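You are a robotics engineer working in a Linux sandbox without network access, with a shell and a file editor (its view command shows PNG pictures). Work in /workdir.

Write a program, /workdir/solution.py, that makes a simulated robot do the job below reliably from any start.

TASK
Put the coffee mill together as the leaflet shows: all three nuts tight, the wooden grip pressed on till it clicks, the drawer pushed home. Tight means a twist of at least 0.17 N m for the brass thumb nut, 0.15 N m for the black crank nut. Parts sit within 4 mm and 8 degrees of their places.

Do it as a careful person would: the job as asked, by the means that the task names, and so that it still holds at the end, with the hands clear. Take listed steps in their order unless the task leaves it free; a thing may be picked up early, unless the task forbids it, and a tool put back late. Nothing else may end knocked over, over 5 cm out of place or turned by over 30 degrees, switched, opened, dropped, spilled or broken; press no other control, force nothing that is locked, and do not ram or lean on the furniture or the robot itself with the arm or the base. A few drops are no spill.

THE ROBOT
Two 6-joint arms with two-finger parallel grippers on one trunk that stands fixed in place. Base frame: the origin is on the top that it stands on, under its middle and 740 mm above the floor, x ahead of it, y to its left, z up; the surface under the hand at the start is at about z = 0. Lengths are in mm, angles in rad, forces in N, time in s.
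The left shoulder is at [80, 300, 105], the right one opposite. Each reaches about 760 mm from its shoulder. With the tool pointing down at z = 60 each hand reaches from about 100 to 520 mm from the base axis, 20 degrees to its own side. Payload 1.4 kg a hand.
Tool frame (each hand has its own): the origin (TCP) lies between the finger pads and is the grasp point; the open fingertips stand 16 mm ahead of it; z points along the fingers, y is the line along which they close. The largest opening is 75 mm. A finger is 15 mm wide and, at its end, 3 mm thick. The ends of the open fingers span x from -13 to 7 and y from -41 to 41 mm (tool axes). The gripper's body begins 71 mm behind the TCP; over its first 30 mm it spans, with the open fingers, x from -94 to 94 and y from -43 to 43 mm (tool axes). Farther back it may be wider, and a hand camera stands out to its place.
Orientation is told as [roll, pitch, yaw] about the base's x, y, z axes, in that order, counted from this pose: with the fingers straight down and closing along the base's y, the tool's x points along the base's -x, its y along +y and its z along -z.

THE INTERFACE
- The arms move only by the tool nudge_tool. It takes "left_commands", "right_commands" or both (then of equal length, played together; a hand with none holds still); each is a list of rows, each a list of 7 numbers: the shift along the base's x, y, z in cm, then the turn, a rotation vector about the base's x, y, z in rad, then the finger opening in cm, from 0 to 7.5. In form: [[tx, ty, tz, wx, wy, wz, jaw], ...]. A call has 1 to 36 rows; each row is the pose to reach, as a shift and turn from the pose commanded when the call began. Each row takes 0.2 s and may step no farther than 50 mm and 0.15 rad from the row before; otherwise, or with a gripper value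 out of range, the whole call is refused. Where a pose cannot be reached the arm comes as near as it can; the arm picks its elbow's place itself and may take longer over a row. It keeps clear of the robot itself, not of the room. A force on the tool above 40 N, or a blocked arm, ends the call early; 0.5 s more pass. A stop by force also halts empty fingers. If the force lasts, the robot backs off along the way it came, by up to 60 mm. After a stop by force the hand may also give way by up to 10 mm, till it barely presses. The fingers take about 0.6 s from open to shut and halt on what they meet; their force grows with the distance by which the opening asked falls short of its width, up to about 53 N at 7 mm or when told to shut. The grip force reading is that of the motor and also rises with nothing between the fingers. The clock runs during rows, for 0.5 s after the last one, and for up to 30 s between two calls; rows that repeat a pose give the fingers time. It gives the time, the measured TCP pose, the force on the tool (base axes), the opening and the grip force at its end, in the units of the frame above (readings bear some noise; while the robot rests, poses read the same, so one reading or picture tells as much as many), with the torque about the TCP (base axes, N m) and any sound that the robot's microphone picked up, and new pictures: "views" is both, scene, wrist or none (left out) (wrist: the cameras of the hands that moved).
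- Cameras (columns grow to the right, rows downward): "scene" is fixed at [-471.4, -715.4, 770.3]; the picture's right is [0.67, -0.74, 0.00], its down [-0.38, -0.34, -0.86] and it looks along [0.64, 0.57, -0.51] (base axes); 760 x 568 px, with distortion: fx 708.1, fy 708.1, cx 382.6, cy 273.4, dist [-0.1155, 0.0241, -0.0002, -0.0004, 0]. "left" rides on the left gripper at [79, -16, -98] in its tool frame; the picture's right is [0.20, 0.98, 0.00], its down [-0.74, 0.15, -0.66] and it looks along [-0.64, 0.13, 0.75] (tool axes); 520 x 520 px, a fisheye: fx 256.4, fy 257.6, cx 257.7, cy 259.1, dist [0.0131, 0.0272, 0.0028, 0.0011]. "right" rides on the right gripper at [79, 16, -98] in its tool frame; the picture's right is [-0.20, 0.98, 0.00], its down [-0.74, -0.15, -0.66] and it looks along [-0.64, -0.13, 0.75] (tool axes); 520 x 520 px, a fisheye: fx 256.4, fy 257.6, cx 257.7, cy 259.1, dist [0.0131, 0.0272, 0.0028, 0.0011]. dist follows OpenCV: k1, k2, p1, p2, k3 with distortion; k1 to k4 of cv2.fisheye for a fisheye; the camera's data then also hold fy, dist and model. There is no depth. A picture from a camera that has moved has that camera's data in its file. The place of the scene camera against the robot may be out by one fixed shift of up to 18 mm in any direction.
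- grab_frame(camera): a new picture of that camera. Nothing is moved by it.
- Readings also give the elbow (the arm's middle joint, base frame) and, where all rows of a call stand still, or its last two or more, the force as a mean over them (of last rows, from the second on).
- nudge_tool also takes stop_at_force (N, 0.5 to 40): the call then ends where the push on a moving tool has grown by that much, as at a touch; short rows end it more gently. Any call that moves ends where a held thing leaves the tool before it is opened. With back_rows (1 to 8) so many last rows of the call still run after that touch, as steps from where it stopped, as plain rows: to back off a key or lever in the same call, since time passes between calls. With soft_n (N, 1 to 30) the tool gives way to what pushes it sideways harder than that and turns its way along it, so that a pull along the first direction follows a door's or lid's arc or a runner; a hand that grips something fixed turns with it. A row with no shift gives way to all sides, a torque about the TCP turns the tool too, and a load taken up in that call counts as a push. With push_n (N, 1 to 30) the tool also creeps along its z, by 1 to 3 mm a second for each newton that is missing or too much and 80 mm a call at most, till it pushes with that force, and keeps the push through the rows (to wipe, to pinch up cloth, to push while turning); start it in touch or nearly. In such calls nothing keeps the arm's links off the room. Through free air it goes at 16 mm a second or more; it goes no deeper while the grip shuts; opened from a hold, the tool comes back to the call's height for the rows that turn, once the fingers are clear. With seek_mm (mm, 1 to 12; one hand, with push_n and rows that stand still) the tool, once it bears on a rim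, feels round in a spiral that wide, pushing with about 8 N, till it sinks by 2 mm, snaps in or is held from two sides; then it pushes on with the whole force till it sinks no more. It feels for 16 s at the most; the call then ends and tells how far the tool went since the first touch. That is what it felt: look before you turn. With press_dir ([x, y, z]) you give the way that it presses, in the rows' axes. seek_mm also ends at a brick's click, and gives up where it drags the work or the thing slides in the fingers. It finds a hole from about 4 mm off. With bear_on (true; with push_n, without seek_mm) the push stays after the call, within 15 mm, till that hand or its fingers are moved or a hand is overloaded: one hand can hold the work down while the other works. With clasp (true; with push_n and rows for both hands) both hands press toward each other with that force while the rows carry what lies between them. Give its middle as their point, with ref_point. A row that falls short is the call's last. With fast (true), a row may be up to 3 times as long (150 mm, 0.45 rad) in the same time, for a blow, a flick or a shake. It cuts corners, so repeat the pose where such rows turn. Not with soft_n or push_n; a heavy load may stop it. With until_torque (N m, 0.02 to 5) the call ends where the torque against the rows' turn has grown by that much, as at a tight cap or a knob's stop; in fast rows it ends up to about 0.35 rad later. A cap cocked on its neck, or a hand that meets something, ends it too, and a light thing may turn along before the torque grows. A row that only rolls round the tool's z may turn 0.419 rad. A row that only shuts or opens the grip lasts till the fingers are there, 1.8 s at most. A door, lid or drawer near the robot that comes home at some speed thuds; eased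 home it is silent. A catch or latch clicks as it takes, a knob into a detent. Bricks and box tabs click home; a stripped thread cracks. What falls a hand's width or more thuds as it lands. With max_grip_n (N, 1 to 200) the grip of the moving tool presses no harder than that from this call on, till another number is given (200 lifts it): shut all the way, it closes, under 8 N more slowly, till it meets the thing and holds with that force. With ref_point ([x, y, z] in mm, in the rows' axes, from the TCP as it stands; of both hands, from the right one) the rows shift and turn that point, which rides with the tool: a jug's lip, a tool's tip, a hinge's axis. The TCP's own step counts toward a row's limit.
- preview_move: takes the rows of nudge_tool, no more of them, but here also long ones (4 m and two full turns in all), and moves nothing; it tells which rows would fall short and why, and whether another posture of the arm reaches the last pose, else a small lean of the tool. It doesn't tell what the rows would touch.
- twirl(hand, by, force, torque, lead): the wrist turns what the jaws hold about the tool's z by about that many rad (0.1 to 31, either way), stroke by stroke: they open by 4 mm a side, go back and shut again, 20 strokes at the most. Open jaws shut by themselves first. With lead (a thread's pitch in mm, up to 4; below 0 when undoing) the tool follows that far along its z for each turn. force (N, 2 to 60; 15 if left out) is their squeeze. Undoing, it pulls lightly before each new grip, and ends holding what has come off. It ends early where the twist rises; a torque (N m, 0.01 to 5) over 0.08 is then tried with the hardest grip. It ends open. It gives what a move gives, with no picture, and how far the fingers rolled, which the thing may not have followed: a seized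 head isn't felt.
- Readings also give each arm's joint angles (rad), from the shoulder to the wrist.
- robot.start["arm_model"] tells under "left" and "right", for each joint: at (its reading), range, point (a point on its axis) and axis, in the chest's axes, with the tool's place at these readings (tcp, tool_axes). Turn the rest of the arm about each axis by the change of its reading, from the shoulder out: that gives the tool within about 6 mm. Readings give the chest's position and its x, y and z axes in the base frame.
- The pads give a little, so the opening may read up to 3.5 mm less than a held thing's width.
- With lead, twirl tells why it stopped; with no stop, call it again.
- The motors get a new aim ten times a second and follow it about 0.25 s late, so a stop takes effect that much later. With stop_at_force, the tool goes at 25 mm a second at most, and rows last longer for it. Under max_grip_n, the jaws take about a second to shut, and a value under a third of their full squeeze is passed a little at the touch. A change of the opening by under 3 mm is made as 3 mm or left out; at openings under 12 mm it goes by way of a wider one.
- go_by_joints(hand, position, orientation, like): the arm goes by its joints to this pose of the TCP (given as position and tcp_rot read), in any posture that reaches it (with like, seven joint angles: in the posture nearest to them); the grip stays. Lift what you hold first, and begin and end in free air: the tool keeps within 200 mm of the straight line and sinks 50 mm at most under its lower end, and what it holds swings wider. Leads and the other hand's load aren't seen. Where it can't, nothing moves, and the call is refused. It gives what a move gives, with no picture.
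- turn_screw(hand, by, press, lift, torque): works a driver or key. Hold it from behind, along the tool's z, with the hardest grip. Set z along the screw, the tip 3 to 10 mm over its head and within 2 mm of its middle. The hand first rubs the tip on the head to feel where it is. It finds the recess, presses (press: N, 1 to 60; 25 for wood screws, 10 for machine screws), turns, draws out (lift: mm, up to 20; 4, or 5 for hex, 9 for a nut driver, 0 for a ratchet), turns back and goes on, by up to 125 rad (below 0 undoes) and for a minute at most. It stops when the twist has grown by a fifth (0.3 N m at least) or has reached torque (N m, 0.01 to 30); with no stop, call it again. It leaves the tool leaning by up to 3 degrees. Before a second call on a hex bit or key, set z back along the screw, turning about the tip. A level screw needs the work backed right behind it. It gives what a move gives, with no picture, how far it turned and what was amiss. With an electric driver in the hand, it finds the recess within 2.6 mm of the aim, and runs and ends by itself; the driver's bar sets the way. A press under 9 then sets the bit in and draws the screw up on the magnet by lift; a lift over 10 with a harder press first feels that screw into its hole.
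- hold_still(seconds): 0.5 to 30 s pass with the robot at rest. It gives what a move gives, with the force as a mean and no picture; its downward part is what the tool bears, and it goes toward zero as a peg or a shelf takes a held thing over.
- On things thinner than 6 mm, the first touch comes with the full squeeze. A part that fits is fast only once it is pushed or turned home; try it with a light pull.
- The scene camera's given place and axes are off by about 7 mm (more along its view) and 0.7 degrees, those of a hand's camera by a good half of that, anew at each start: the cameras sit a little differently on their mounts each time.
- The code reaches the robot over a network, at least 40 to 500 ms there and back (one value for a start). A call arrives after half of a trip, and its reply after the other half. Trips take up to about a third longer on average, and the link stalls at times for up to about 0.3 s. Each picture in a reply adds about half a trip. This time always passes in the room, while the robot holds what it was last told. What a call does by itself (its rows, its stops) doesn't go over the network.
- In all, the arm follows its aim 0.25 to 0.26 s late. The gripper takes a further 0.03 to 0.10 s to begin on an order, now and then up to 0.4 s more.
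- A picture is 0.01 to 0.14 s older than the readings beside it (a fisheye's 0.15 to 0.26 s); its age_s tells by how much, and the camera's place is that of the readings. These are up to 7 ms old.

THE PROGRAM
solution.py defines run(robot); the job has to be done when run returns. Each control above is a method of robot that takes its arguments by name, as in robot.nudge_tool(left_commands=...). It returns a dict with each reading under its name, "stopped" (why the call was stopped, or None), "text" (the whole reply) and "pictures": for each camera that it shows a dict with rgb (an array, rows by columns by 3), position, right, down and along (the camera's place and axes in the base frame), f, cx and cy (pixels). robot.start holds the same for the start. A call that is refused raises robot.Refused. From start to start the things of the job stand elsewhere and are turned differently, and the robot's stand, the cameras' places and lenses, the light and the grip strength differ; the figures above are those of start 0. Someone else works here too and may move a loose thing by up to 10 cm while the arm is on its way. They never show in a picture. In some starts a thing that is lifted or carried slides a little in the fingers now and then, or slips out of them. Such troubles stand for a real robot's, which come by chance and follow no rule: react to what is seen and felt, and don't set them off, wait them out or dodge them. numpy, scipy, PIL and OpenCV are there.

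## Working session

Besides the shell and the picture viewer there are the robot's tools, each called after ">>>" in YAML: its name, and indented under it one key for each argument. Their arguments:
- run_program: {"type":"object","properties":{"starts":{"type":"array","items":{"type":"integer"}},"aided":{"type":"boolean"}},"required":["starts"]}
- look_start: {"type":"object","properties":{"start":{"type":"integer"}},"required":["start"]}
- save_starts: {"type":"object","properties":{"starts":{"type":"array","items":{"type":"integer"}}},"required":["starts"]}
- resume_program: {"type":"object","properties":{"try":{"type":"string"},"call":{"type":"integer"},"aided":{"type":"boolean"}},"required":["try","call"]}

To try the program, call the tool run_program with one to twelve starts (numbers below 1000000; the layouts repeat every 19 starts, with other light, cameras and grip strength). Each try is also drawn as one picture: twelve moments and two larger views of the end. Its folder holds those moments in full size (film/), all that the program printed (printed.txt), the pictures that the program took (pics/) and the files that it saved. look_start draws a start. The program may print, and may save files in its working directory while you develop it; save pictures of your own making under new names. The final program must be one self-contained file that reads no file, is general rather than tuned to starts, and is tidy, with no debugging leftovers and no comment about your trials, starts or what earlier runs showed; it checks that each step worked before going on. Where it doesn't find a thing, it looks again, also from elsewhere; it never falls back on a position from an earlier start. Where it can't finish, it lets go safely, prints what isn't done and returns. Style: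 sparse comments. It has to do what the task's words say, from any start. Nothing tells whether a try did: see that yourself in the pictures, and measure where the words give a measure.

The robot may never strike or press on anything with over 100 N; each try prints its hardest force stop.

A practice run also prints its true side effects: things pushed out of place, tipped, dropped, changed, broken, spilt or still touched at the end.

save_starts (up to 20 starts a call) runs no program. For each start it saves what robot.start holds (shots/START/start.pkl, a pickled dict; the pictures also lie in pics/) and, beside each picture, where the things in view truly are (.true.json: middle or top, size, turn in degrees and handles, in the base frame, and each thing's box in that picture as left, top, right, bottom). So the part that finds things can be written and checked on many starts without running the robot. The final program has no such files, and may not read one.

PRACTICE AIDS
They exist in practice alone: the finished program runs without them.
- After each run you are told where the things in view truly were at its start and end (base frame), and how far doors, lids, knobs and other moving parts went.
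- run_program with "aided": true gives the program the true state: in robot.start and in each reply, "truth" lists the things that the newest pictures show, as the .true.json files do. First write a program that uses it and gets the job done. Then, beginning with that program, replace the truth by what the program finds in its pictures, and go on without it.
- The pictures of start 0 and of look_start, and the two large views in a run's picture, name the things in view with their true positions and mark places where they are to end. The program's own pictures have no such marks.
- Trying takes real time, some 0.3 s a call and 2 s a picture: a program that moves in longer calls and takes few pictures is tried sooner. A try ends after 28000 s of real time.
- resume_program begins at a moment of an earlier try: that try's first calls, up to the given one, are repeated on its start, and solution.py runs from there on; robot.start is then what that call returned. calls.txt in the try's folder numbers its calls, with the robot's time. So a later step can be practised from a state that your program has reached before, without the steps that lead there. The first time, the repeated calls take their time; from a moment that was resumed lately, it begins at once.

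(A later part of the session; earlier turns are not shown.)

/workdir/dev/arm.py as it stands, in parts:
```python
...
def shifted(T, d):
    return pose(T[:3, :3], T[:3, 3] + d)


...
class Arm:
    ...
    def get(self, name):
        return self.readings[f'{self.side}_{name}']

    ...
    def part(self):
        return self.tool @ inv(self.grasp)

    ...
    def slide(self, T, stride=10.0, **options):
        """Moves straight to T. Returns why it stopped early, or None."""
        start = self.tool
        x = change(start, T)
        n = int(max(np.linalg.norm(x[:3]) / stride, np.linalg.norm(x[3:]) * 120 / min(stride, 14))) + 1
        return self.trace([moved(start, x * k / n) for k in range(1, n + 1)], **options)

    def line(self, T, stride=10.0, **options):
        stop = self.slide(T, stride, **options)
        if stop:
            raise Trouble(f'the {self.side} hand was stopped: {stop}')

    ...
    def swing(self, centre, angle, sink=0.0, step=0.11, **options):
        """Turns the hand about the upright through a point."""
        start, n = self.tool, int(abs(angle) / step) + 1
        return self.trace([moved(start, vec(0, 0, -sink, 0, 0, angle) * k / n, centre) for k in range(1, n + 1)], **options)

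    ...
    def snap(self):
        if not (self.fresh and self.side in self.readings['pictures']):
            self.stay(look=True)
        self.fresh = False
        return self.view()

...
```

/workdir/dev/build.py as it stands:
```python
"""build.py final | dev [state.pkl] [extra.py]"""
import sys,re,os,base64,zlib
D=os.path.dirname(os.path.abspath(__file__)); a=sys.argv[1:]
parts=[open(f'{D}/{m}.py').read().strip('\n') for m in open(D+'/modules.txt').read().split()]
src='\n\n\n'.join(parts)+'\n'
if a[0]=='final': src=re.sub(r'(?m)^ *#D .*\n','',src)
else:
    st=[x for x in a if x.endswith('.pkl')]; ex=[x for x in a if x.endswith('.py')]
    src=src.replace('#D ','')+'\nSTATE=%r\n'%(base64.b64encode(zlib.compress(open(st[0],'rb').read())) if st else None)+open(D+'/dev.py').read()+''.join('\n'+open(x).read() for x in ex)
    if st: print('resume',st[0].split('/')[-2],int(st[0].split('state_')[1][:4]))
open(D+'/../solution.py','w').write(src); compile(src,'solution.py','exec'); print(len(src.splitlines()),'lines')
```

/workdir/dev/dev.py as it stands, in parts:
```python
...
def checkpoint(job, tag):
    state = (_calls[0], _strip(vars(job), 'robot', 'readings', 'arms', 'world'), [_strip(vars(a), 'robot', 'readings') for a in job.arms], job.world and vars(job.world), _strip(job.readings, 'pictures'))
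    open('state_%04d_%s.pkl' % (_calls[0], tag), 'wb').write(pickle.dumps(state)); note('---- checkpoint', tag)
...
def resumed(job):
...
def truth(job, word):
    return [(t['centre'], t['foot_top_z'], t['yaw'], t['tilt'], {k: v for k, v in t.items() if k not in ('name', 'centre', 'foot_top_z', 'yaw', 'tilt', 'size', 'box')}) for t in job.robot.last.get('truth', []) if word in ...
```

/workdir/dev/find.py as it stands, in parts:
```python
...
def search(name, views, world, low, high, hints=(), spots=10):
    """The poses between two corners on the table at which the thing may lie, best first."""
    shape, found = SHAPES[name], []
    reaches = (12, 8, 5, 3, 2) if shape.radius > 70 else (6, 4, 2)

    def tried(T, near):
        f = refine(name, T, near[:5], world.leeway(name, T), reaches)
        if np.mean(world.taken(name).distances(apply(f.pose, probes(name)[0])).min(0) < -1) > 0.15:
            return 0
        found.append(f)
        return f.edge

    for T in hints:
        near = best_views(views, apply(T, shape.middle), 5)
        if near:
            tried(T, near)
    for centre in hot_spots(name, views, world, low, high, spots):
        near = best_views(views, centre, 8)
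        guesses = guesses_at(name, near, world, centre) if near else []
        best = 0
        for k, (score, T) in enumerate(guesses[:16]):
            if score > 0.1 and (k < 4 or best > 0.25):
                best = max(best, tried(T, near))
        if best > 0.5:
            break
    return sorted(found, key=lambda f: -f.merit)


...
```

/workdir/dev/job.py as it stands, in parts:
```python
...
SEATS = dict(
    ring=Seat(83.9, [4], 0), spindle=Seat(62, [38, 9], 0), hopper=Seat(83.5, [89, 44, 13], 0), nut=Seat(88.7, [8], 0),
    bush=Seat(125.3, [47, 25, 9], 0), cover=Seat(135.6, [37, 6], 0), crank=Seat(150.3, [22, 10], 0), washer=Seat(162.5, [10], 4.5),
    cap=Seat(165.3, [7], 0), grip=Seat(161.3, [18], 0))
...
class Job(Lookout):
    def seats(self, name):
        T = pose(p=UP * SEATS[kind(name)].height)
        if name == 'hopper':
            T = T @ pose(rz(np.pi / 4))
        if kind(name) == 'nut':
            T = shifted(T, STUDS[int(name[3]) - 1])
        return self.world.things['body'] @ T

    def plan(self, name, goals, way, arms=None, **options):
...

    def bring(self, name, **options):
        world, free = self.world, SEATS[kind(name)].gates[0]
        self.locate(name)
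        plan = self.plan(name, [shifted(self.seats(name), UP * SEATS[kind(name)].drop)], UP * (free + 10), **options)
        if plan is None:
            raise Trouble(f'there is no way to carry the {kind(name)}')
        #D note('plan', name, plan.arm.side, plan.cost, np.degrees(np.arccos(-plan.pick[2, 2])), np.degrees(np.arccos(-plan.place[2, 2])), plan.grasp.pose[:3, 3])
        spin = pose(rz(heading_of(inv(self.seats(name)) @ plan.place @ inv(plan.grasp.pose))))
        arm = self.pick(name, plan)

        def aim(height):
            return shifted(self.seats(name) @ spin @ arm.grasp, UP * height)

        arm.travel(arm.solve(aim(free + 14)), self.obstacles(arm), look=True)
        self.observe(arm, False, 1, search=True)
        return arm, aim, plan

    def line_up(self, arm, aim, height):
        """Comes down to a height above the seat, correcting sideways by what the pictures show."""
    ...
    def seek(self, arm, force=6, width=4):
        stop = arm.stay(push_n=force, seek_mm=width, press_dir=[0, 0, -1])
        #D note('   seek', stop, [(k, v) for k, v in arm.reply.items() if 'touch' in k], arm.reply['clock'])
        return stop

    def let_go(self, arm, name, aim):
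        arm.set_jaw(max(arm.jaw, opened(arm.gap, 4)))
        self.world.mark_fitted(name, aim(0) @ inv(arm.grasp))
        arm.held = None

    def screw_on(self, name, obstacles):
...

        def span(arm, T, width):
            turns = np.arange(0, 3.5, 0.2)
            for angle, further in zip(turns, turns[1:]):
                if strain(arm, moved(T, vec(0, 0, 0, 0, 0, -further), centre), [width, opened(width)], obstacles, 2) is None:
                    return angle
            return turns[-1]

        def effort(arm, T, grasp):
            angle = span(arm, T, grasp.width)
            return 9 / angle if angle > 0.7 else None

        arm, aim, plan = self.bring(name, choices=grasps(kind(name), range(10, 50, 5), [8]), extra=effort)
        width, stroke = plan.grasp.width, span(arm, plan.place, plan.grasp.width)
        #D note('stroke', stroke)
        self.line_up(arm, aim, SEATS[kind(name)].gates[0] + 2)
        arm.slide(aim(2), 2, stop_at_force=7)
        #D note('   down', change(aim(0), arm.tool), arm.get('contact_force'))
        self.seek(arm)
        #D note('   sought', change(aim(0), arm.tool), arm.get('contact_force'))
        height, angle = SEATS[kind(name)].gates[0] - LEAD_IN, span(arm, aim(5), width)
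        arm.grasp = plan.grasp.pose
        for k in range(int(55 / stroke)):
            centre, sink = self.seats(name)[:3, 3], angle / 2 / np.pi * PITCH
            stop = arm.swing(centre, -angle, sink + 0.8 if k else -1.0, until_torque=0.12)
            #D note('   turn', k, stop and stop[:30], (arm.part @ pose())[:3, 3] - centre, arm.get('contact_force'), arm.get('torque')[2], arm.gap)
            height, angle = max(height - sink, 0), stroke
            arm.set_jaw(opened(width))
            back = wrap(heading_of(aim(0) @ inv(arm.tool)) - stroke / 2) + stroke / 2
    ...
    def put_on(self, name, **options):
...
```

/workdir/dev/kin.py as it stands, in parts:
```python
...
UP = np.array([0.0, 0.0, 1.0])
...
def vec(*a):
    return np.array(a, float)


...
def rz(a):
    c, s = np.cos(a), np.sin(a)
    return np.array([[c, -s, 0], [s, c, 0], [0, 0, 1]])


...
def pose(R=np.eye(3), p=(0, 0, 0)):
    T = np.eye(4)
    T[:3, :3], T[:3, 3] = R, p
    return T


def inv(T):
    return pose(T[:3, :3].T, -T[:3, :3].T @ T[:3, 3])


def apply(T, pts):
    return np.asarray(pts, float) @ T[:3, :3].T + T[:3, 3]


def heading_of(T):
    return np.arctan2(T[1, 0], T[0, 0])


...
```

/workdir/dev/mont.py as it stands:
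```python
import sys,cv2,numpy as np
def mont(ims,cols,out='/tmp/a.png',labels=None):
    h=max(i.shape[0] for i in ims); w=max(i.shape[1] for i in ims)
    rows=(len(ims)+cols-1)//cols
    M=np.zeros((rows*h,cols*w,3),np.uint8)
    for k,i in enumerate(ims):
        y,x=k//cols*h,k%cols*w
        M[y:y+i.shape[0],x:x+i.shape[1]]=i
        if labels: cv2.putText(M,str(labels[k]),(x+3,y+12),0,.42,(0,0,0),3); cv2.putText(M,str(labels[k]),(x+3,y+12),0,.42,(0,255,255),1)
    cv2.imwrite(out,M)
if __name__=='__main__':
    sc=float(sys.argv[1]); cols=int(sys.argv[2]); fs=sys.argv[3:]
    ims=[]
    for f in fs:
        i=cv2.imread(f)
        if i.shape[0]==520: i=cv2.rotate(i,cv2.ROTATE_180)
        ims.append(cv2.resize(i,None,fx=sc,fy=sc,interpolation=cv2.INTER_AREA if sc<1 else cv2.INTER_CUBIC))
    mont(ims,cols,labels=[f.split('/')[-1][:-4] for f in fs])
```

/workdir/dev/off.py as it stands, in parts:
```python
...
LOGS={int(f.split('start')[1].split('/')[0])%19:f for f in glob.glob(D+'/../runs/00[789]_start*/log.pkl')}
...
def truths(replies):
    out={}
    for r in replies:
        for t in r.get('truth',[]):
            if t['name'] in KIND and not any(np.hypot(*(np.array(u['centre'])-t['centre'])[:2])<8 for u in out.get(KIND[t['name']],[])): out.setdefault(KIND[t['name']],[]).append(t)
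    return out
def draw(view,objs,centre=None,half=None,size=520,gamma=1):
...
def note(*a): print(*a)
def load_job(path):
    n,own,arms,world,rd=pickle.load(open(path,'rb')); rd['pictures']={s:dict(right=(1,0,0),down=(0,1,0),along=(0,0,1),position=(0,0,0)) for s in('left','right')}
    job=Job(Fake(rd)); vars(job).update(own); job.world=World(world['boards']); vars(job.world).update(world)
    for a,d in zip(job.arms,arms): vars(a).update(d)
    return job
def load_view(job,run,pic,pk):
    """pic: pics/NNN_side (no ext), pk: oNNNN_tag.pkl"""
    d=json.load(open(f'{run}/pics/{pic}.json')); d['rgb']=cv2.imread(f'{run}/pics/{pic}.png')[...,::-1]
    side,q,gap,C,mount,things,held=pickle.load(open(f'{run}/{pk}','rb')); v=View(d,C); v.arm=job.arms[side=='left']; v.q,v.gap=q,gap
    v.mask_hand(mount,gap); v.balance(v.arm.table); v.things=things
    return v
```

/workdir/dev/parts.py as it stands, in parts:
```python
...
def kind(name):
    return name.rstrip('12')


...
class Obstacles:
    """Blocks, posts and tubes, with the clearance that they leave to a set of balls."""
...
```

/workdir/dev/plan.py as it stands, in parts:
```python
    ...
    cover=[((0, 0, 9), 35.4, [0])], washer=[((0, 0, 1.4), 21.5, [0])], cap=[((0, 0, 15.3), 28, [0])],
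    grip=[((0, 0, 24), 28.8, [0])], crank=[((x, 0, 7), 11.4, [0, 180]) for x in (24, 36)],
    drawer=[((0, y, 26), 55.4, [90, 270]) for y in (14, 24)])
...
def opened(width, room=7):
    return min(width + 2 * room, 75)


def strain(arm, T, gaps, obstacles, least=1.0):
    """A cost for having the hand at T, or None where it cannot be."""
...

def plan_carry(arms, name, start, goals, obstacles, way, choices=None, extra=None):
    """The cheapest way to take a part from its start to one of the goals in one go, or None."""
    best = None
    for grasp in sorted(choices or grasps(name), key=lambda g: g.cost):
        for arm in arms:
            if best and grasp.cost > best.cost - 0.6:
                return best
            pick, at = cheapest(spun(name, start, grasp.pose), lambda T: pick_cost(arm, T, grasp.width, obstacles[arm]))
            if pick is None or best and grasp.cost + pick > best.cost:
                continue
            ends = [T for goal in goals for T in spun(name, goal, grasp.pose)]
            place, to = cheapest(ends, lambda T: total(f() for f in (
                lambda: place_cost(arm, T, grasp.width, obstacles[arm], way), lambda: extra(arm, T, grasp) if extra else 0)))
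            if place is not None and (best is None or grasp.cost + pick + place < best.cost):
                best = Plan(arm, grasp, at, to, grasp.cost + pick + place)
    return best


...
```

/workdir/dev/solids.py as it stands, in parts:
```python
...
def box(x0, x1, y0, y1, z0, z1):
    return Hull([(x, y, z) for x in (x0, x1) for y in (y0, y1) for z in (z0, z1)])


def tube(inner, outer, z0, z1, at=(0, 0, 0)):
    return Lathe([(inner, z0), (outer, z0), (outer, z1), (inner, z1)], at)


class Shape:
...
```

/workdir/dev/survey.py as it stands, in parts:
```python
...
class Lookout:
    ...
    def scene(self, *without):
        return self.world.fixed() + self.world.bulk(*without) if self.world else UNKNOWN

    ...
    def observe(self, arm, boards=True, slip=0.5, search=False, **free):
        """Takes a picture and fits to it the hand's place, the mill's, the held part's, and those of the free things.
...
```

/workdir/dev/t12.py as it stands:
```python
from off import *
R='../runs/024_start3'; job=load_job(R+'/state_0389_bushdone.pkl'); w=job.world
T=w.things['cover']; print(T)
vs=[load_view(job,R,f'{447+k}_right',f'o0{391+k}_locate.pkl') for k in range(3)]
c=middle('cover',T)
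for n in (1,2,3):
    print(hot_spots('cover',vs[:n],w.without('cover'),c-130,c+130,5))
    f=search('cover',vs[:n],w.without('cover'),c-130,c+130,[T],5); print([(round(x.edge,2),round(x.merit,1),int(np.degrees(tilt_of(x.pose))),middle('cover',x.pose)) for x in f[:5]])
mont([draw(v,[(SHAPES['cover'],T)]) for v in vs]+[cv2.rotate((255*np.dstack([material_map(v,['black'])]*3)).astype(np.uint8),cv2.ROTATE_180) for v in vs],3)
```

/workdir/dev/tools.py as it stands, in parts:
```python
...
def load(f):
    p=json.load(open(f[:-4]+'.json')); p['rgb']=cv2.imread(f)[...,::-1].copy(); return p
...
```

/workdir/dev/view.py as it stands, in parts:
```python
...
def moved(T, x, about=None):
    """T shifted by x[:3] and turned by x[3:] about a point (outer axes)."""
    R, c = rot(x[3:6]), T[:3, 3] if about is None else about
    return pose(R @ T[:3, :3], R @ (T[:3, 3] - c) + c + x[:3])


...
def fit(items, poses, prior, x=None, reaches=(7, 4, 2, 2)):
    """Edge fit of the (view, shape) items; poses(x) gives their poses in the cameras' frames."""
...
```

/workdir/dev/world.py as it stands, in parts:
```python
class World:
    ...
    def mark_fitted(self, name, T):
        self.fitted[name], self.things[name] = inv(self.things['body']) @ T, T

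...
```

View /tmp/a.png

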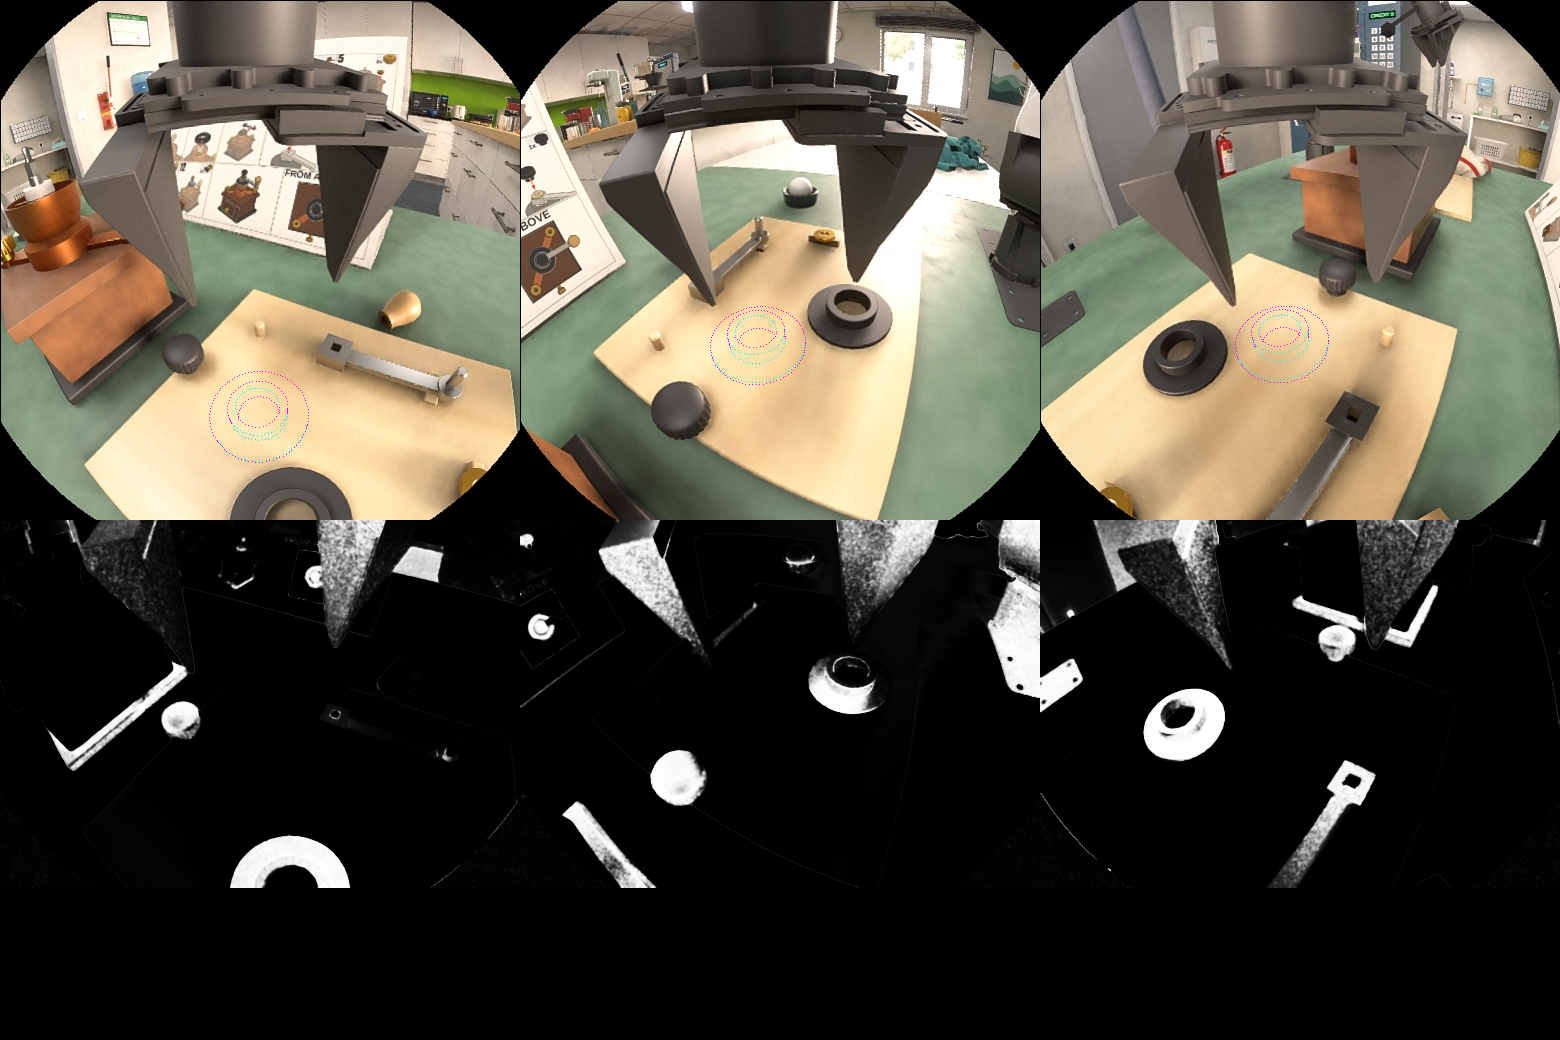

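```bash
cd /workdir/runs/024*; ls pics/*.png | tr '\n' ' ' | sed 's/pics\///g; s/.png//g'; ls pics/*.png > /tmp/l; python ../../dev/mont.py 0.62 4 $(grep -E "3(2|1)[0-9]_|41[0-9]_|42[0-9]_" /tmp/l | head -0) $(ls pics/*.png | awk -F'[/_]' '$2>=318 && $2<=427' | sed -n '1,4p;13,16p')
```

```text
211_left 213_right 216_left 219_left 221_left 223_left 224_left 225_left 226_left 325_left 328_left 330_right 333_left 337_left 339_left 340_left 341_left 342_left 415_left 418_left 420_right 422_left 428_left 430_left 431_left 432_left 433_left 434_left 436_left 437_left 439_left 440_left 441_left 442_left 445_left 447_right 448_right 449_right 451_right 452_right 453_right 454_right 455_right 456_right 457_right 458_right 459_right 461_left 462_left 463_left 464_left 465_left 466_left 467_left 468_left 469_left 471_left 474_left 476_left 477_left 478_left 480_left 481_left 482_left 483_left 486_left 
```

View /tmp/a.png

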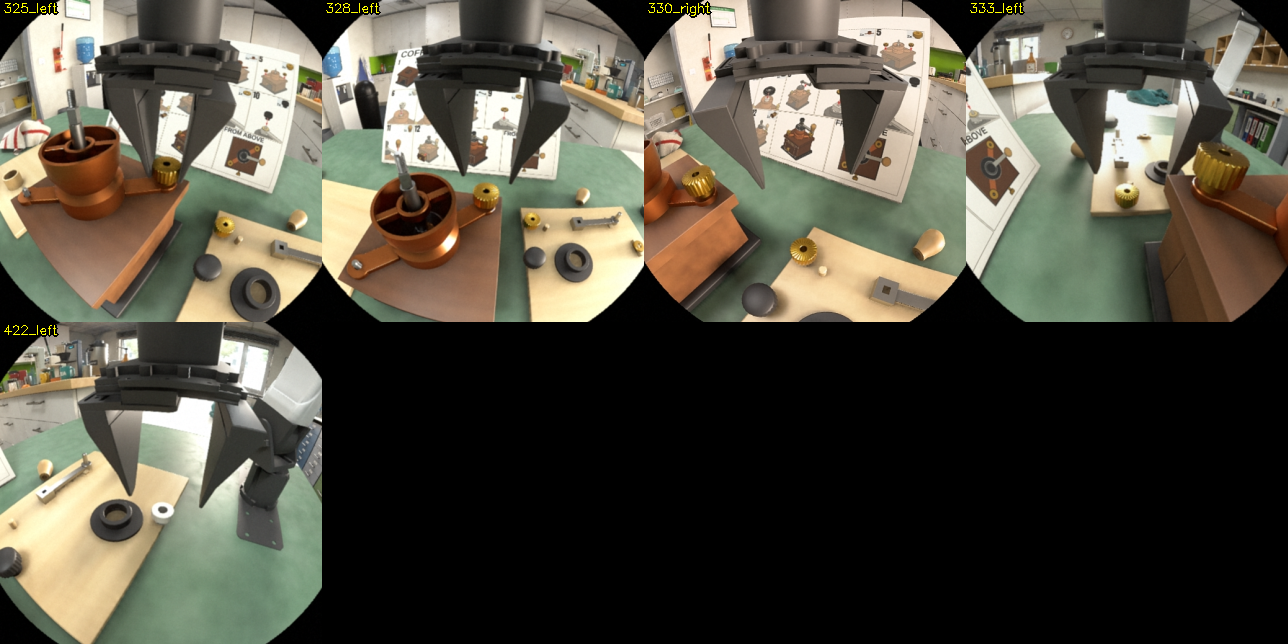

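```bash
cd /workdir/runs/024*; python ../../dev/mont.py 0.62 4 pics/{333,337,339,415,418}_left.png pics/420_right.png pics/428_left.png;  grep -E "^(28[1-9]|290|36[2-7]) " trace.txt | cut -c1-200
```

```text
281 nudge_tool left (20, [-3.73, 47.82, 12.03, 0.17, -0.36, 0.88, 3.83]) {'views': 'none'} [267.4, 492.3, 264.4] [1.9, 0.4, 2.1] [-0.04, 0.09, 0.06] 38.4 None {}
282 nudge_tool right (22, [11.95, 45.37, -17.01, -0.02, 0.45, 1.5, 7.5]) {'views': 'wrist'} [381.1, -42.2, 96.3] [-4.4, -2.2, -1.5] [-0.02, 0.08, -0.04] 74.8 None {}
283 nudge_tool right (21, [-11.43, -44.87, 16.83, 0.02, -0.45, -1.5, 7.5]) {'views': 'none'} [270.7, -492.0, 265.2] [1.9, -2.0, 2.5] [-0.03, -0.04, 0.03] 74.8 None {}
284 nudge_tool left (30, [7.34, -54.19, -19.37, 0.2, 0.24, -2.62, 6.03]) {'views': 'wrist'} [341.3, -46.7, 73.7] [0.4, -0.6, 1.2] [0.07, 0.01, 0.04] 60.5 None {}
285 nudge_tool left (3, [-0.01, -0.6, -2.43, -0.01, 0.0, -0.01, 3.83]) {'views': 'none'} [342.2, -52.3, 50.1] [-0.2, 0.8, 1.5] [0.03, 0.02, 0.07] 38.4 None {}
286 nudge_tool left (4, [-0.38, -0.57, -1.48, -0.0, 0.01, 0.01, 3.83]) {'views': 'none'} [338.2, -58.3, 34.8] [0.0, -0.2, 0.8] [0.08, -0.03, 0.0] 38.4 None {}
287 nudge_tool left (1, [0.22, 0.17, 0.11, 0.0, -0.0, -0.01, 3.83]) {'views': 'none'} [341.9, -58.9, 35.9] [-3.7, 3.7, 0.6] [-0.02, -0.06, 0.03] 38.4 None {}
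288 nudge_tool left (2, [0.0, 0.0, 0.0, 0.0, 0.0, 0.0, 0.0]) {'views': 'wrist', 'max_grip_n': 40} [340.5, -59.4, 35.4] [-3.6, 4.6, 0.1] [0.02, -0.03, 0.02] 23.8 None {}
289 nudge_tool left (6, [0.11, 0.02, 3.76, -0.01, -0.0, 0.0, 0.0]) {'views': 'none'} [342.4, -59.6, 69.1] [-0.5, -0.3, -2.6] [-0.04, 0.0, 0.04] 23.8 None {}
290 nudge_tool left (26, [-11.99, 17.0, 6.55, -0.01, 0.12, 1.85, 0.0]) {'views': 'wrist'} [218.7, 113.7, 136.8] [1.9, -2.3, 1.3] [0.02, 0.04, -0.07] 23.8 None {}
362 nudge_tool left (2, [0.0, 0.0, 0.0, 0.0, 0.0, 0.0, 3.83]) {'views': 'none'} [226.2, 115.0, 113.9] [-0.4, -1.3, 0.5] [0.06, 0.05, 0.01] 38.8 None {}
363 nudge_tool left (6, [0.06, 0.03, 3.0, -0.0, 0.0, 0.0, 3.83]) {'views': 'wrist'} [229.9, 112.5, 144.8] [-1.7, 2.0, -2.6] [-0.05, 0.0, 0.0] 38.8 None {}
364 nudge_tool left (18, [3.57, 37.92, 12.0, -0.02, -0.2, 1.77, 3.83]) {'views': 'none'} [267.6, 494.2, 264.7] [-1.4, -0.5, -2.9] [0.06, -0.07, -0.04] 38.8 None {}
365 nudge_tool right (17, [-4.12, 31.46, -17.11, -0.01, 0.45, 1.51, 7.5]) {'views': 'wrist'} [228.3, -178.8, 94.1] [1.8, 0.4, 1.2] [-0.04, 0.03, -0.03] 74.8 None {}
366 nudge_tool right (16, [3.6, -31.65, 17.02, 0.02, -0.43, -1.53, 7.5]) {'views': 'none'} [265.5, -495.7, 264.6] [-1.7, 1.2, -3.1] [-0.09, -0.01, 0.04] 74.8 None {}
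367 nudge_tool left (34, [-9.62, -67.49, -18.81, 0.05, 0.43, -2.13, 5.99]) {'views': 'wrist'} [170.4, -180.0, 77.8] [-2.4, 8.2, -2.0] [-0.03, -0.04, 0.05] 59.5 None {}
```

View /tmp/a.png

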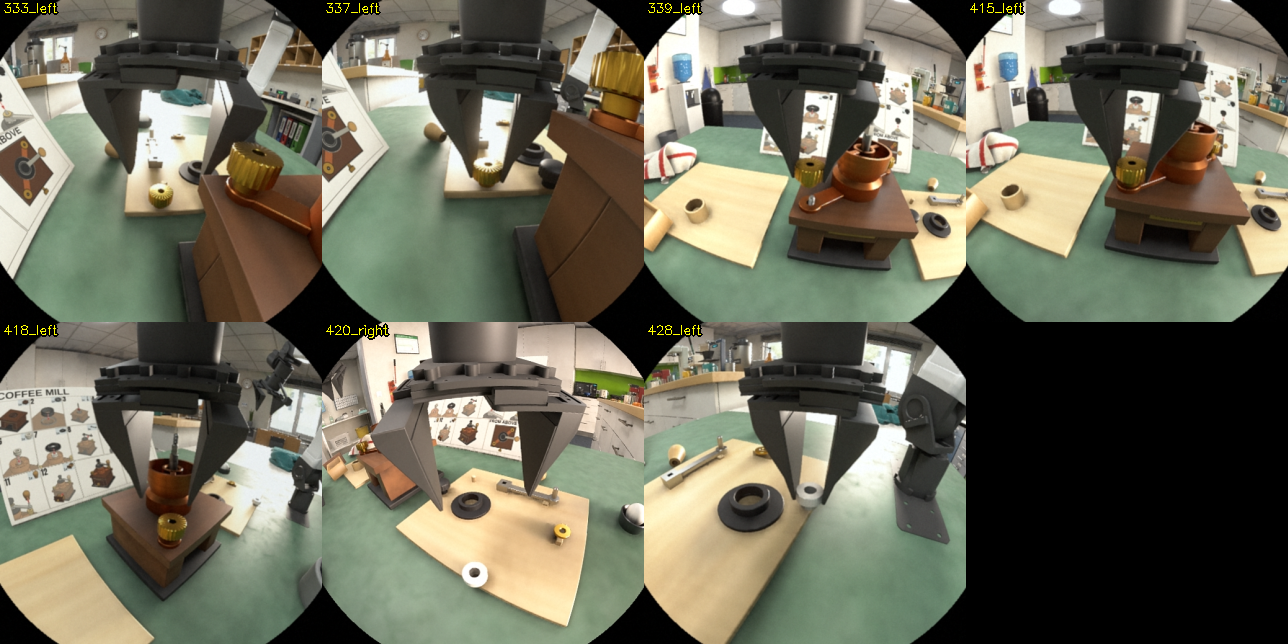

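```bash
cd /workdir/dev; python - <<'E'
s=open('find.py').read()
s=s.replace("""    reaches = (12, 8, 5, 3, 2) if shape.radius > 70 else (6, 4, 2)

    def tried(T, near):
""","""
    def tried(T, near):
        close = np.linalg.norm(near[0].C[:3, 3] - T[:3, 3]) < 14 * shape.radius
        reaches = (13, 9, 6, 4, 2) if close and shape.radius > 20 else (9, 6, 4, 2) if close else (6, 4, 2)
""")
open('find.py','w').write(s)
E
sed -i 's/^mont.*//' t12.py; OMP_NUM_THREADS=1 python t12.py | grep float | sed 's/np.float64//g'; cat t7.py
```

```text
[((0.77), (2.7), 1, array([ 230.02, -155.  ,   14.76])), ((0.03), (-0.3), 0, array([ 271.62, -110.23,   14.72])), ((0.06), (-0.8), 179, array([ 246.06, -145.12,   14.39]))]
[((0.72), (5.2), 0, array([ 229.75, -155.04,   16.01])), ((0.61), (1.1), 179, array([ 229.73, -154.63,    7.15])), ((0.02), (-0.4), 0, array([ 273.19, -111.84,   14.85]))]
[((0.63), (7.3), 0, array([ 229.96, -155.34,   15.39])), ((0.56), (1.0), 179, array([ 230.07, -155.11,    6.21])), ((0.02), (-0.5), 0, array([ 273.88, -112.78,   14.75]))]
from t2 import *
def report(name,f,tr,off):
    sh=SHAPES[kind(name)]; c=apply(f.pose,sh.middle); t=min(tr[kind(name)],key=lambda t:np.linalg.norm(c-off-t['centre']))
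    tilt=np.degrees(np.arccos(np.clip(f.pose[2,2],-1,1))); yaw=np.degrees(np.arctan2(f.pose[1,0],f.pose[0,0])); per=LOOKS[kind(name)][2]
    e=c-off-t['centre']; dy=wrap(yaw-t['yaw'],per) if per else 0
    bad=np.linalg.norm(e)>(8 if name in('dish','leaflet') else 5) or abs(tilt-t['tilt'])>14 or abs(dy)>5
    return bad,'%-7s e=%s tilt %3d/%3d dyaw %4.1f  merit %.2f edge %.2f col %.2f'%(name,e.round(1),tilt,t['tilt'],dy,f.merit,f.edge,f.colour)
if __name__=='__main__':
 for L in map(int,sys.argv[1:]):
    arms,views,tr,B,objs=calibrated(L); w=World(B); off=np.r_[objs[0][1][:2,3]-tr['body'][0]['centre'][:2],0]; t0=time.time()
    for name in 'body leaflet hopper drawer cover dish spindle ring crank washer nut1 nut2 cap bush grip'.split():
        t1=time.time()
        fs=[find_leaflet(views,w)] if name=='leaflet' else search(kind(name),views,w,(40,w.boards[0][1,3]-(330 if name=='dish' else 230)),(540,w.boards[1][1,3]+180),[w.boards[1]@pose(p=(5,-50,8))] if name=='spindle' else [])
        if name=='body':
            for v in views: v.screens=[(SHAPES['body'],inv(v.C)@fs[0].pose)]
        if not fs: print(L,name,'none'); continue
        f=fs[0]; w.things[name]=f.pose
        if kind(name) not in tr: continue
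        if name=='dish': tr['dish'][0]['centre'][2]=20
        bad,txt=report(name,f,tr,off); alt=[g for g in fs if np.linalg.norm(apply(g.pose,SHAPES[kind(name)].middle)-apply(f.pose,SHAPES[kind(name)].middle))>10]
        if bad or len(sys.argv)==2 or alt and name!='nut1' and alt[0].merit>.7*f.merit: print(L,'BAD' if bad else '   ',txt,'| alt %.2f'%(alt[0].merit if alt else 0),'t %.1f'%(time.time()-t1))
    print('(%d %.0fs)'%(L,time.time()-t0),end=' ')
```

```bash
cd /workdir/dev; cat > t13.py <<'E'
from off import *
for L,f in sorted(LOGS.items()):
    st,reps=pickle.load(open(f,'rb')); tr=truths([st]+[r for _,r in reps])
    print(L,[(k[:5],tr[k][0]['yaw']) for k in ('spindle','burr board','crank','crank board') if k in tr],end=';')
print()
R='../runs/024_start3'; job=load_job(R+'/state_0428_coverdone.pkl'); w=job.world
sq=Shape(box(-3.25, 3.25, -3.25, 3.25, 87.3, 98.5),tube(0,4.9,70,88.3), tube(0, 2.9, 97.5, 110.2))
ims=[]
for pic,pk in (('418_left','o0363'),('430_left','o0374'),('445_left','o0389'),('476_left','o0418'),('486_left','o0428'),('328_left','o0280')):
    v=load_view(job,R,pic,pk+'_obs.pkl'); T=v.things['spindle']; T=pose(rz(np.radians(-149)),T[:3,3]); out=[]
    for yaw in range(-45,45,7):
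        U=T@pose(rz(np.radians(yaw))); f=fit([(v,sq)],lambda x:[inv(v.C)@moved(U,np.r_[x,0,0,0])],[1,1,1.5],reaches=(4,2,2)); out.append(int(f.score[0]*100))
    print(pk,out); c=apply(T,(0,0,96))
    ims+=[draw(v,[],c,16,260),draw(v,[(sq,T)],c,16,260)]
mont(ims,6)
E
OMP_NUM_THREADS=1 python t13.py
```

```text
0 [('spind', -90.0), ('burr ', -90.0), ('crank', -109.0), ('crank', -90.0)];1 [('spind', -90.0), ('burr ', -90.0), ('crank', -167.0), ('crank', -90.0)];2 [('spind', -90.0), ('burr ', -90.0), ('crank', 72.0), ('crank', -90.0)];3 [('spind', -90.0), ('burr ', -90.0), ('crank', -90.0), ('crank', -90.0)];4 [('spind', -90.0), ('burr ', -90.0), ('crank', -84.0), ('crank', -90.0)];5 [('spind', -90.0), ('burr ', -90.0), ('crank', 36.0), ('crank', -92.0)];6 [('spind', -89.0), ('burr ', -89.0), ('crank', -66.0), ('crank', -90.0)];7 [('spind', -90.0), ('burr ', -90.0), ('crank', -90.0), ('crank', -90.0)];8 [('spind', -90.0), ('burr ', -90.0), ('crank', -90.0), ('crank', -90.0)];9 [('spind', -90.0), ('burr ', -90.0), ('crank', -150.0), ('crank', -90.0)];10 [('spind', -90.0), ('burr ', -90.0), ('crank', -90.0), ('crank', -90.0)];11 [('spind', -90.0), ('burr ', -90.0), ('crank', -90.0), ('crank', -90.0)];12 [('spind', -90.0), ('burr ', -90.0), ('crank', -17.0), ('crank', -90.0)];13 [('spind', -90.0), ('burr ', -90.0), ('crank', -138.0), ('crank', -89.0)];14 [('spind', -89.0), ('burr ', -89.0), ('crank', -90.0), ('crank', -90.0)];15 [('spind', -90.0), ('burr ', -90.0), ('crank', -90.0), ('crank', -90.0)];16 [('spind', -91.0), ('burr ', -91.0), ('crank', -83.0), ('crank', -90.0)];17 [('spind', -91.0), ('burr ', -91.0), ('crank', -90.0), ('crank', -90.0)];18 [('spind', -90.0), ('burr ', -90.0), ('crank', 15.0), ('crank', -90.0)];
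o0363 [27, 27, 27, 28, 30, 32, 35, 38, 38, 33, 30, 28, 28]
o0374 [29, 30, 31, 32, 32, 32, 29, 30, 30, 30, 29, 28, 30]
o0389 [34, 32, 32, 34, 35, 37, 39, 38, 34, 33, 36, 36, 34]
o0418 [16, 16, 16, 17, 18, 18, 19, 17, 16, 18, 17, 17, 15]
o0428 [25, 24, 25, 26, 25, 25, 26, 26, 27, 28, 26, 24, 25]
o0280 [35, 34, 35, 35, 36, 38, 41, 41, 38, 38, 37, 36, 35]
```

View /tmp/a.png

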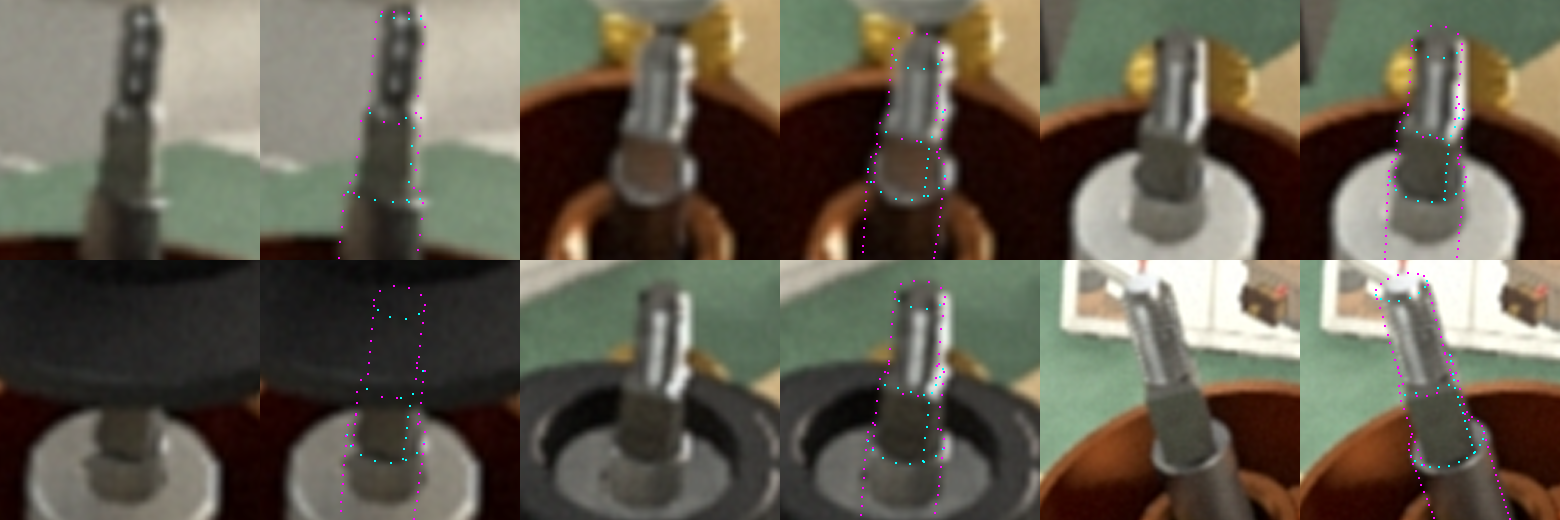

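```bash
cd /workdir/dev; python - <<'E'
s=open('plan.py').read()
s=s.replace("crank=[((x, 0, 7), 11.4, [0, 180]) for x in (24, 36)]","crank=[((0, 0, 8), 20, [0, 180])]")
s=s.replace('''def plan_carry(''','''def span(arm, T, centre, width, obstacles):
    """How far the hand can turn clockwise from T about the upright through a point."""
    turns = np.arange(0, 3.5, 0.2)
    for angle, further in zip(turns, turns[1:]):
        if strain(arm, moved(T, vec(0, 0, 0, 0, 0, -further), centre), [width, opened(width)], obstacles, 2) is None:
            return angle
    return turns[-1]


def plan_carry(''')
open('plan.py','w').write(s)
s=open('job.py').read()
a=s.index("        def span(arm"); b=s.index("        def effort")
s=s[:a]+s[b:]
s=s.replace("span(arm, T, grasp.width)","span(arm, T, centre, grasp.width, obstacles)").replace("span(arm, plan.place, plan.grasp.width)","span(arm, plan.place, centre, plan.grasp.width, obstacles)").replace("span(arm, aim(5), width)","span(arm, aim(5), centre, width, obstacles)")
s=s.replace("def bring(self, name, **options):","def bring(self, name, turns=(0,), **options):")
s=s.replace("[shifted(self.seats(name), UP * SEATS[kind(name)].drop)]","[self.seats(name) @ pose(rz(turn), UP * SEATS[kind(name)].drop) for turn in turns]")
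s=s.replace("self.world.mark_fitted(name, aim(0) @ inv(arm.grasp))","seat = self.seats(name)\n        self.world.mark_fitted(name, seat @ pose(rz(heading_of(inv(seat) @ arm.part))))")
s=s.replace("        return self.world.things['body'] @ T\n","        if name == 'grip':\n            return self.world.things['crank'] @ pose(p=(85.2, 0, 11))\n        return self.world.things['body'] @ T\n")
open('job.py','w').write(s)
E
cat > x1.py <<'E'
def _run(robot):
    job = resumed(Job(robot)); robot = job.robot; w = job.world
    c = job.seats('crank')[:3, 3]; o = Obstacles(job.scene('crank'))
    def extra(arm, T, g): return 0 if span(arm, shifted(T, 3 * UP), c, g.width, o) > 1.7 else None
    y0 = np.radians(-149 + 50) - heading_of(w.things['body'])
    arm, aim, plan = job.bring('crank', y0 + np.arange(4) * np.pi / 2, extra=extra)
    def rep(tag, stop=None):
        arm.snap(); note('**', tag, stop and stop[:20], (arm.part[:3, 3] - c), np.degrees(heading_of(arm.part)), arm.get('contact_force'), arm.gap, [t[:4] for t in truth(job, 'mill crank') + truth(job, 'burr spindle')])
    job.line_up(arm, aim, 24)
    rep('down', arm.slide(aim(6), 2, stop_at_force=7))
    if (arm.part[2, 3] - c[2]) > 14: job.seek(arm); rep('seek')
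    checkpoint(job, 'onsquare')
    for k in range(5):
        rep('swing', arm.swing(c, -.35, step=.05, push_n=4, press_dir=[0, 0, -1]))
        if (arm.part[2, 3] - c[2]) < 4: break
    rep('down', arm.slide(shifted(arm.tool, UP * (c[2] - 3 - arm.part[2, 3])), 2, stop_at_force=7))
    job.let_go(arm, 'crank', aim); arm.line(shifted(arm.tool, UP * 30), 7, look=True)
    job.observe(arm, False, crank=vec(.7, .7, 4, .05, .05, .15)); rep('after'); checkpoint(job, 'crankdone')
    job.put_on('washer'); note([t[:4] for t in truth(job, 'washer')]); checkpoint(job, 'washerdone')
E
python build.py dev ../runs/024_start3/state_0428_coverdone.pkl x1.py; tail -2 ../runs/024*/calls.txt
```

```text
resume 024_start3 428
1836 lines
427 1186.4 s nudge_tool
428 1188.3 s nudge_tool
```

>>> resume_program:
  try: "024_start3"
  call: 428
  aided: true

```text
start 3: the program ran to its end; ended at 1284 s after 39 calls; force stops 0; side effects: none; picture: runs/025_start3/film.png
truly, at the start (base frame, mm): coffee mill body middle [269.0, 71.0, 49.0], turned -93.0 degrees; ring burr middle [225.0, 187.0, 16.0], turned 28.0 degrees; burr spindle middle [230.0, 295.0, 64.0], turned -90.0 degrees; copper hopper middle [360.0, 247.0, 34.0], turned 150.0 degrees; spindle bush middle [185.0, -182.0, 17.0], turned -90.0 degrees; hopper cover middle [277.0, -110.0, 15.0], turned -90.0 degrees; mill crank middle [340.0, -177.0, 23.0], turned -90.0 degrees; brass washer middle [280.0, -245.0, 18.0], turned -90.0 degrees; grounds drawer middle [172.0, 389.0, 30.0], turned 175.0 degrees; brass thumb nut middle [342.0, -51.0, 18.0], turned -25.0 degrees; brass thumb nut middle [227.0, -184.0, 18.0], turned 37.0 degrees; black crank nut middle [282.0, -46.0, 20.0], turned -9.0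 degrees; wooden crank grip middle [406.0, -174.0, 13.0], turned -83.0 degrees; table football ball middle [354.0, -357.0, 22.0], turned 106.0 degrees; small ball dish middle [354.0, -357.0, 10.0], turned -74.0 degrees; burr board middle [280.0, 300.0, 17.0], turned -90.0 degrees
truly, at the end (base frame, mm): coffee mill body middle [268.0, 72.0, 49.0], turned -93.0 degrees; burr spindle middle [268.0, 72.0, 118.0], turned -158.0 degrees; copper hopper middle [268.0, 72.0, 110.0], turned 132.0 degrees; spindle bush middle [268.0, 72.0, 135.0], turned -78.0 degrees; hopper cover middle [268.0, 73.0, 143.0], turned -76.0 degrees; mill crank middle [284.0, 32.0, 162.0], turned -68.0 degrees; brass washer middle [268.0, 71.0, 164.0], turned -45.0 degrees; grounds drawer middle [172.0, 389.0, 30.0], turned 175.0 degrees; brass thumb nut middle [223.0, 121.0, 99.0], turned 142.0 degrees; brass thumb nut middle [313.0, 23.0, 98.0], turned 98.0 degrees; black crank nut middle [282.0, -46.0, 20.0], turned -9.0 degrees; wooden crank grip middle [406.0, -174.0, 13.0], turned -83.0 degrees; red-striped towel middle [346.0, 521.0, 20.0], its own corners [[441.0, 598.0, 2.0], [374.0, 513.0, 1.0], [283.0, 443.0, 1.0], [299.0, 630.0, 1.0]], 24% lying open; burr board middle [280.0, 300.0, 17.0], turned -90.0 degrees; crank board middle [280.0, -160.0, 10.0], turned -90.0 degrees; coffee mill leaflet middle [568.0, 74.0, 133.0], turned -91.0 degrees
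```

```bash
cd /workdir; cat > dev/lg <<'E'
#!/bin/bash
# lg RUN [width]: log without the repeated line-up lines
cat /workdir/runs/$1*/log.txt | sed 's/np.float64//g; s/  */ /g' | awk '/ off /{last=$0; prev=""; next} / obs /{if(prev!="")print prev; prev=$0; next} {if(prev!="")print prev; if(last!="")print last; prev="";last=""; print}' | grep -v "turn [1-9].*None" | cut -c1-${2:-200}
E
chmod +x dev/lg; dev/lg 025 230
```

```text
[430] obs [-0.79 -0.7 0.05][ 0.2 0.1 -0.2] mill [0.24 1.29 0. ] bod:61 boa:91
[430] locate crank [(0.51 4.60 2) (0.51 4.60 2) (0.51 4.60 2) (0.29 1.10 13)]
[430] plan crank left 2.60 17.74 20.00 [-3.32 0. 18.5 ]
[432] obs [-0.66 0.81 -1.54][ 0.3 -0.2 0.1] mill [0. 0. 0.] (crank [ 0.14 0.72 -1.16][ 1.4 -1.4 -0.8]) cra:50 boa:69
[435] gripped crank 19.70 20 [-1.92 -0.26 0.35][0.1 0.4 0.2]
[435] obs [-0.98 -1.21 -1.59][ 0.3 0.1 -0. ] mill [0. 0. 0.] (crank [-2.57 -1.56 0.68][-4. 1. 0.3]) cra:53 boa:68
[435] in hand [ 0.42 -0.07 -0.44][ 0.2 -4.1 -0.4] 0.08
[437] slipped [0.39 0.45 0.54] 0.54 False
[437] obs [-0.15 0.49 -1.27][ 0.4 0.1 -0. ] mill [ 0.33 -1.11 0. ] crank [-0.1 0.13 0.02][0.2 0.3 0.2] 0.04 spi:29 hop:42 nut:51 nut:29 cov:51 bod:58 cra:54
[439] off [0.2 0.01 1.06][-0.1 0.1 0.2]
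[441] ** down None [-0.61 -1.46 8.62] -9.20 [-0.70 0.40 2.60] 19.70 [([309.00 65.00 175.00] [160.00 191.00] -10.00 1) ([268.00 72.00 118.00] [62.00 173.00] -149.00 0)]
[441] ---- checkpoint onsquare
[443] ** swing None [ 0.9 -0.84 8.61] -28.84 [1.50 -2.50 4.40] 19.70 [([304.00 51.00 176.00] [160.00 192.00] -30.00 2) ([268.00 72.00 118.00] [62.00 173.00] -149.00 0)]
[445] ** swing None [ 1.09 -0.86 7.17] -48.84 [0.70 -0.80 6.70] 19.70 [([295.00 40.00 175.00] [159.00 192.00] -50.00 2) ([268.00 72.00 118.00] [62.00 173.00] -149.00 0)]
[447] ** swing None [ 0.94 -0.64 1.29] -68.51 [-0.50 -0.50 0.40] 19.70 [([283.00 33.00 169.00] [153.00 186.00] -69.00 2) ([268.00 72.00 118.00] [62.00 173.00] -156.00 0)]
[449] ** down stopped in row 3 (le [ 0.75 -0.81 -1.34] -68.56 [-0.10 0.30 -0.20] 19.70 [([283.00 33.00 167.00] [150.00 184.00] -69.00 3) ([268.00 72.00 118.00] [62.00 173.00] -157.00 1)]
[451] obs [-0.08 -0.33 -0.81][-0.3 -0.1 0. ] mill [ 0.18 0.74 -0. ] (crank [ 0.71 -0.52 -0.27][5.3 0.1 1.1]) spi:13 hop:51 nut:45 nut:25 cov:49 cra:45 bod:57
[452] ** after None [ 0.97 -1.2 29.15] -68.59 [-2.80 0.60 -2.10] 27.50 [([284.00 32.00 162.00] [144.00 180.00] -69.00 4) ([268.00 72.00 118.00] [62.00 173.00] -159.00 0)]
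[452] ---- checkpoint crankdone
[454] obs [ 0.8 -1.6 0.4][ 0.2 0. -0.2] mill [ 0.55 -1.7 0. ] bod:45 boa:91
[454] locate washer [(0.58 3.00 0) (0.58 2.90 0)]
[454] plan washer right 2.69 29.74 30.00 [-4.46 0. 11.53]
[455] obs [-2.75 -1.54 -0.96][-0. 0.4 0.6] mill [0. 0. 0.] (washer [ 0.19 -0.51 0.03][ 0.2 -0.1 -0. ]) was:46 boa:81
[458] gripped washer 20.70 21.50 [ 0.72 0.47 -1.26][ 0. -0. 0.2]
[458] obs [-2.74 -0.48 -0.3 ][ 0. 0.1 -0. ] mill [0. 0. 0.] (washer [0.3 0.9 0.06][ 0.1 -0. -0. ]) was:69 boa:83
[458] in hand [ 0.37 0.07 -0.74][-0.4 0.3 -0.3] -0.54
[460] slipped [0.50 0.54 0.57] 0.57 False
[460] obs [-0.8 -0.4 -2.31][-0.5 0.4 0. ] mill [ 1.79 0.91 -0. ] washer [ 0.05 -0.25 -0.1 ][ 0.1 -0.6 -0. ] 0.77 spi:23 hop:49 nut:49 nut:34 cov:50 cra:52 bod:62 was:56
[464] off [ 0.43 -0.13 -0.61][-0.1 -0. -0.2]
[465] down True [-0.05 0.54 5.62][-0.1 -0.4 0.2] [0.40 -3.10 -1.60]
[467] obs [ 0.06 0.64 -0.45][ 0.6 -0.2 0. ] mill [-0.13 -1.45 -0. ] (washer [ 0.43 -0.62 -0.31][0.5 3.4 0. ]) spi:16 hop:44 nut:56 nut:33 cov:52 cra:48 was:56 bod:66
[467] [([268.00 71.00 164.00] [161.00 166.00] -45.00 4)]
[467] ---- checkpoint washerdone
```

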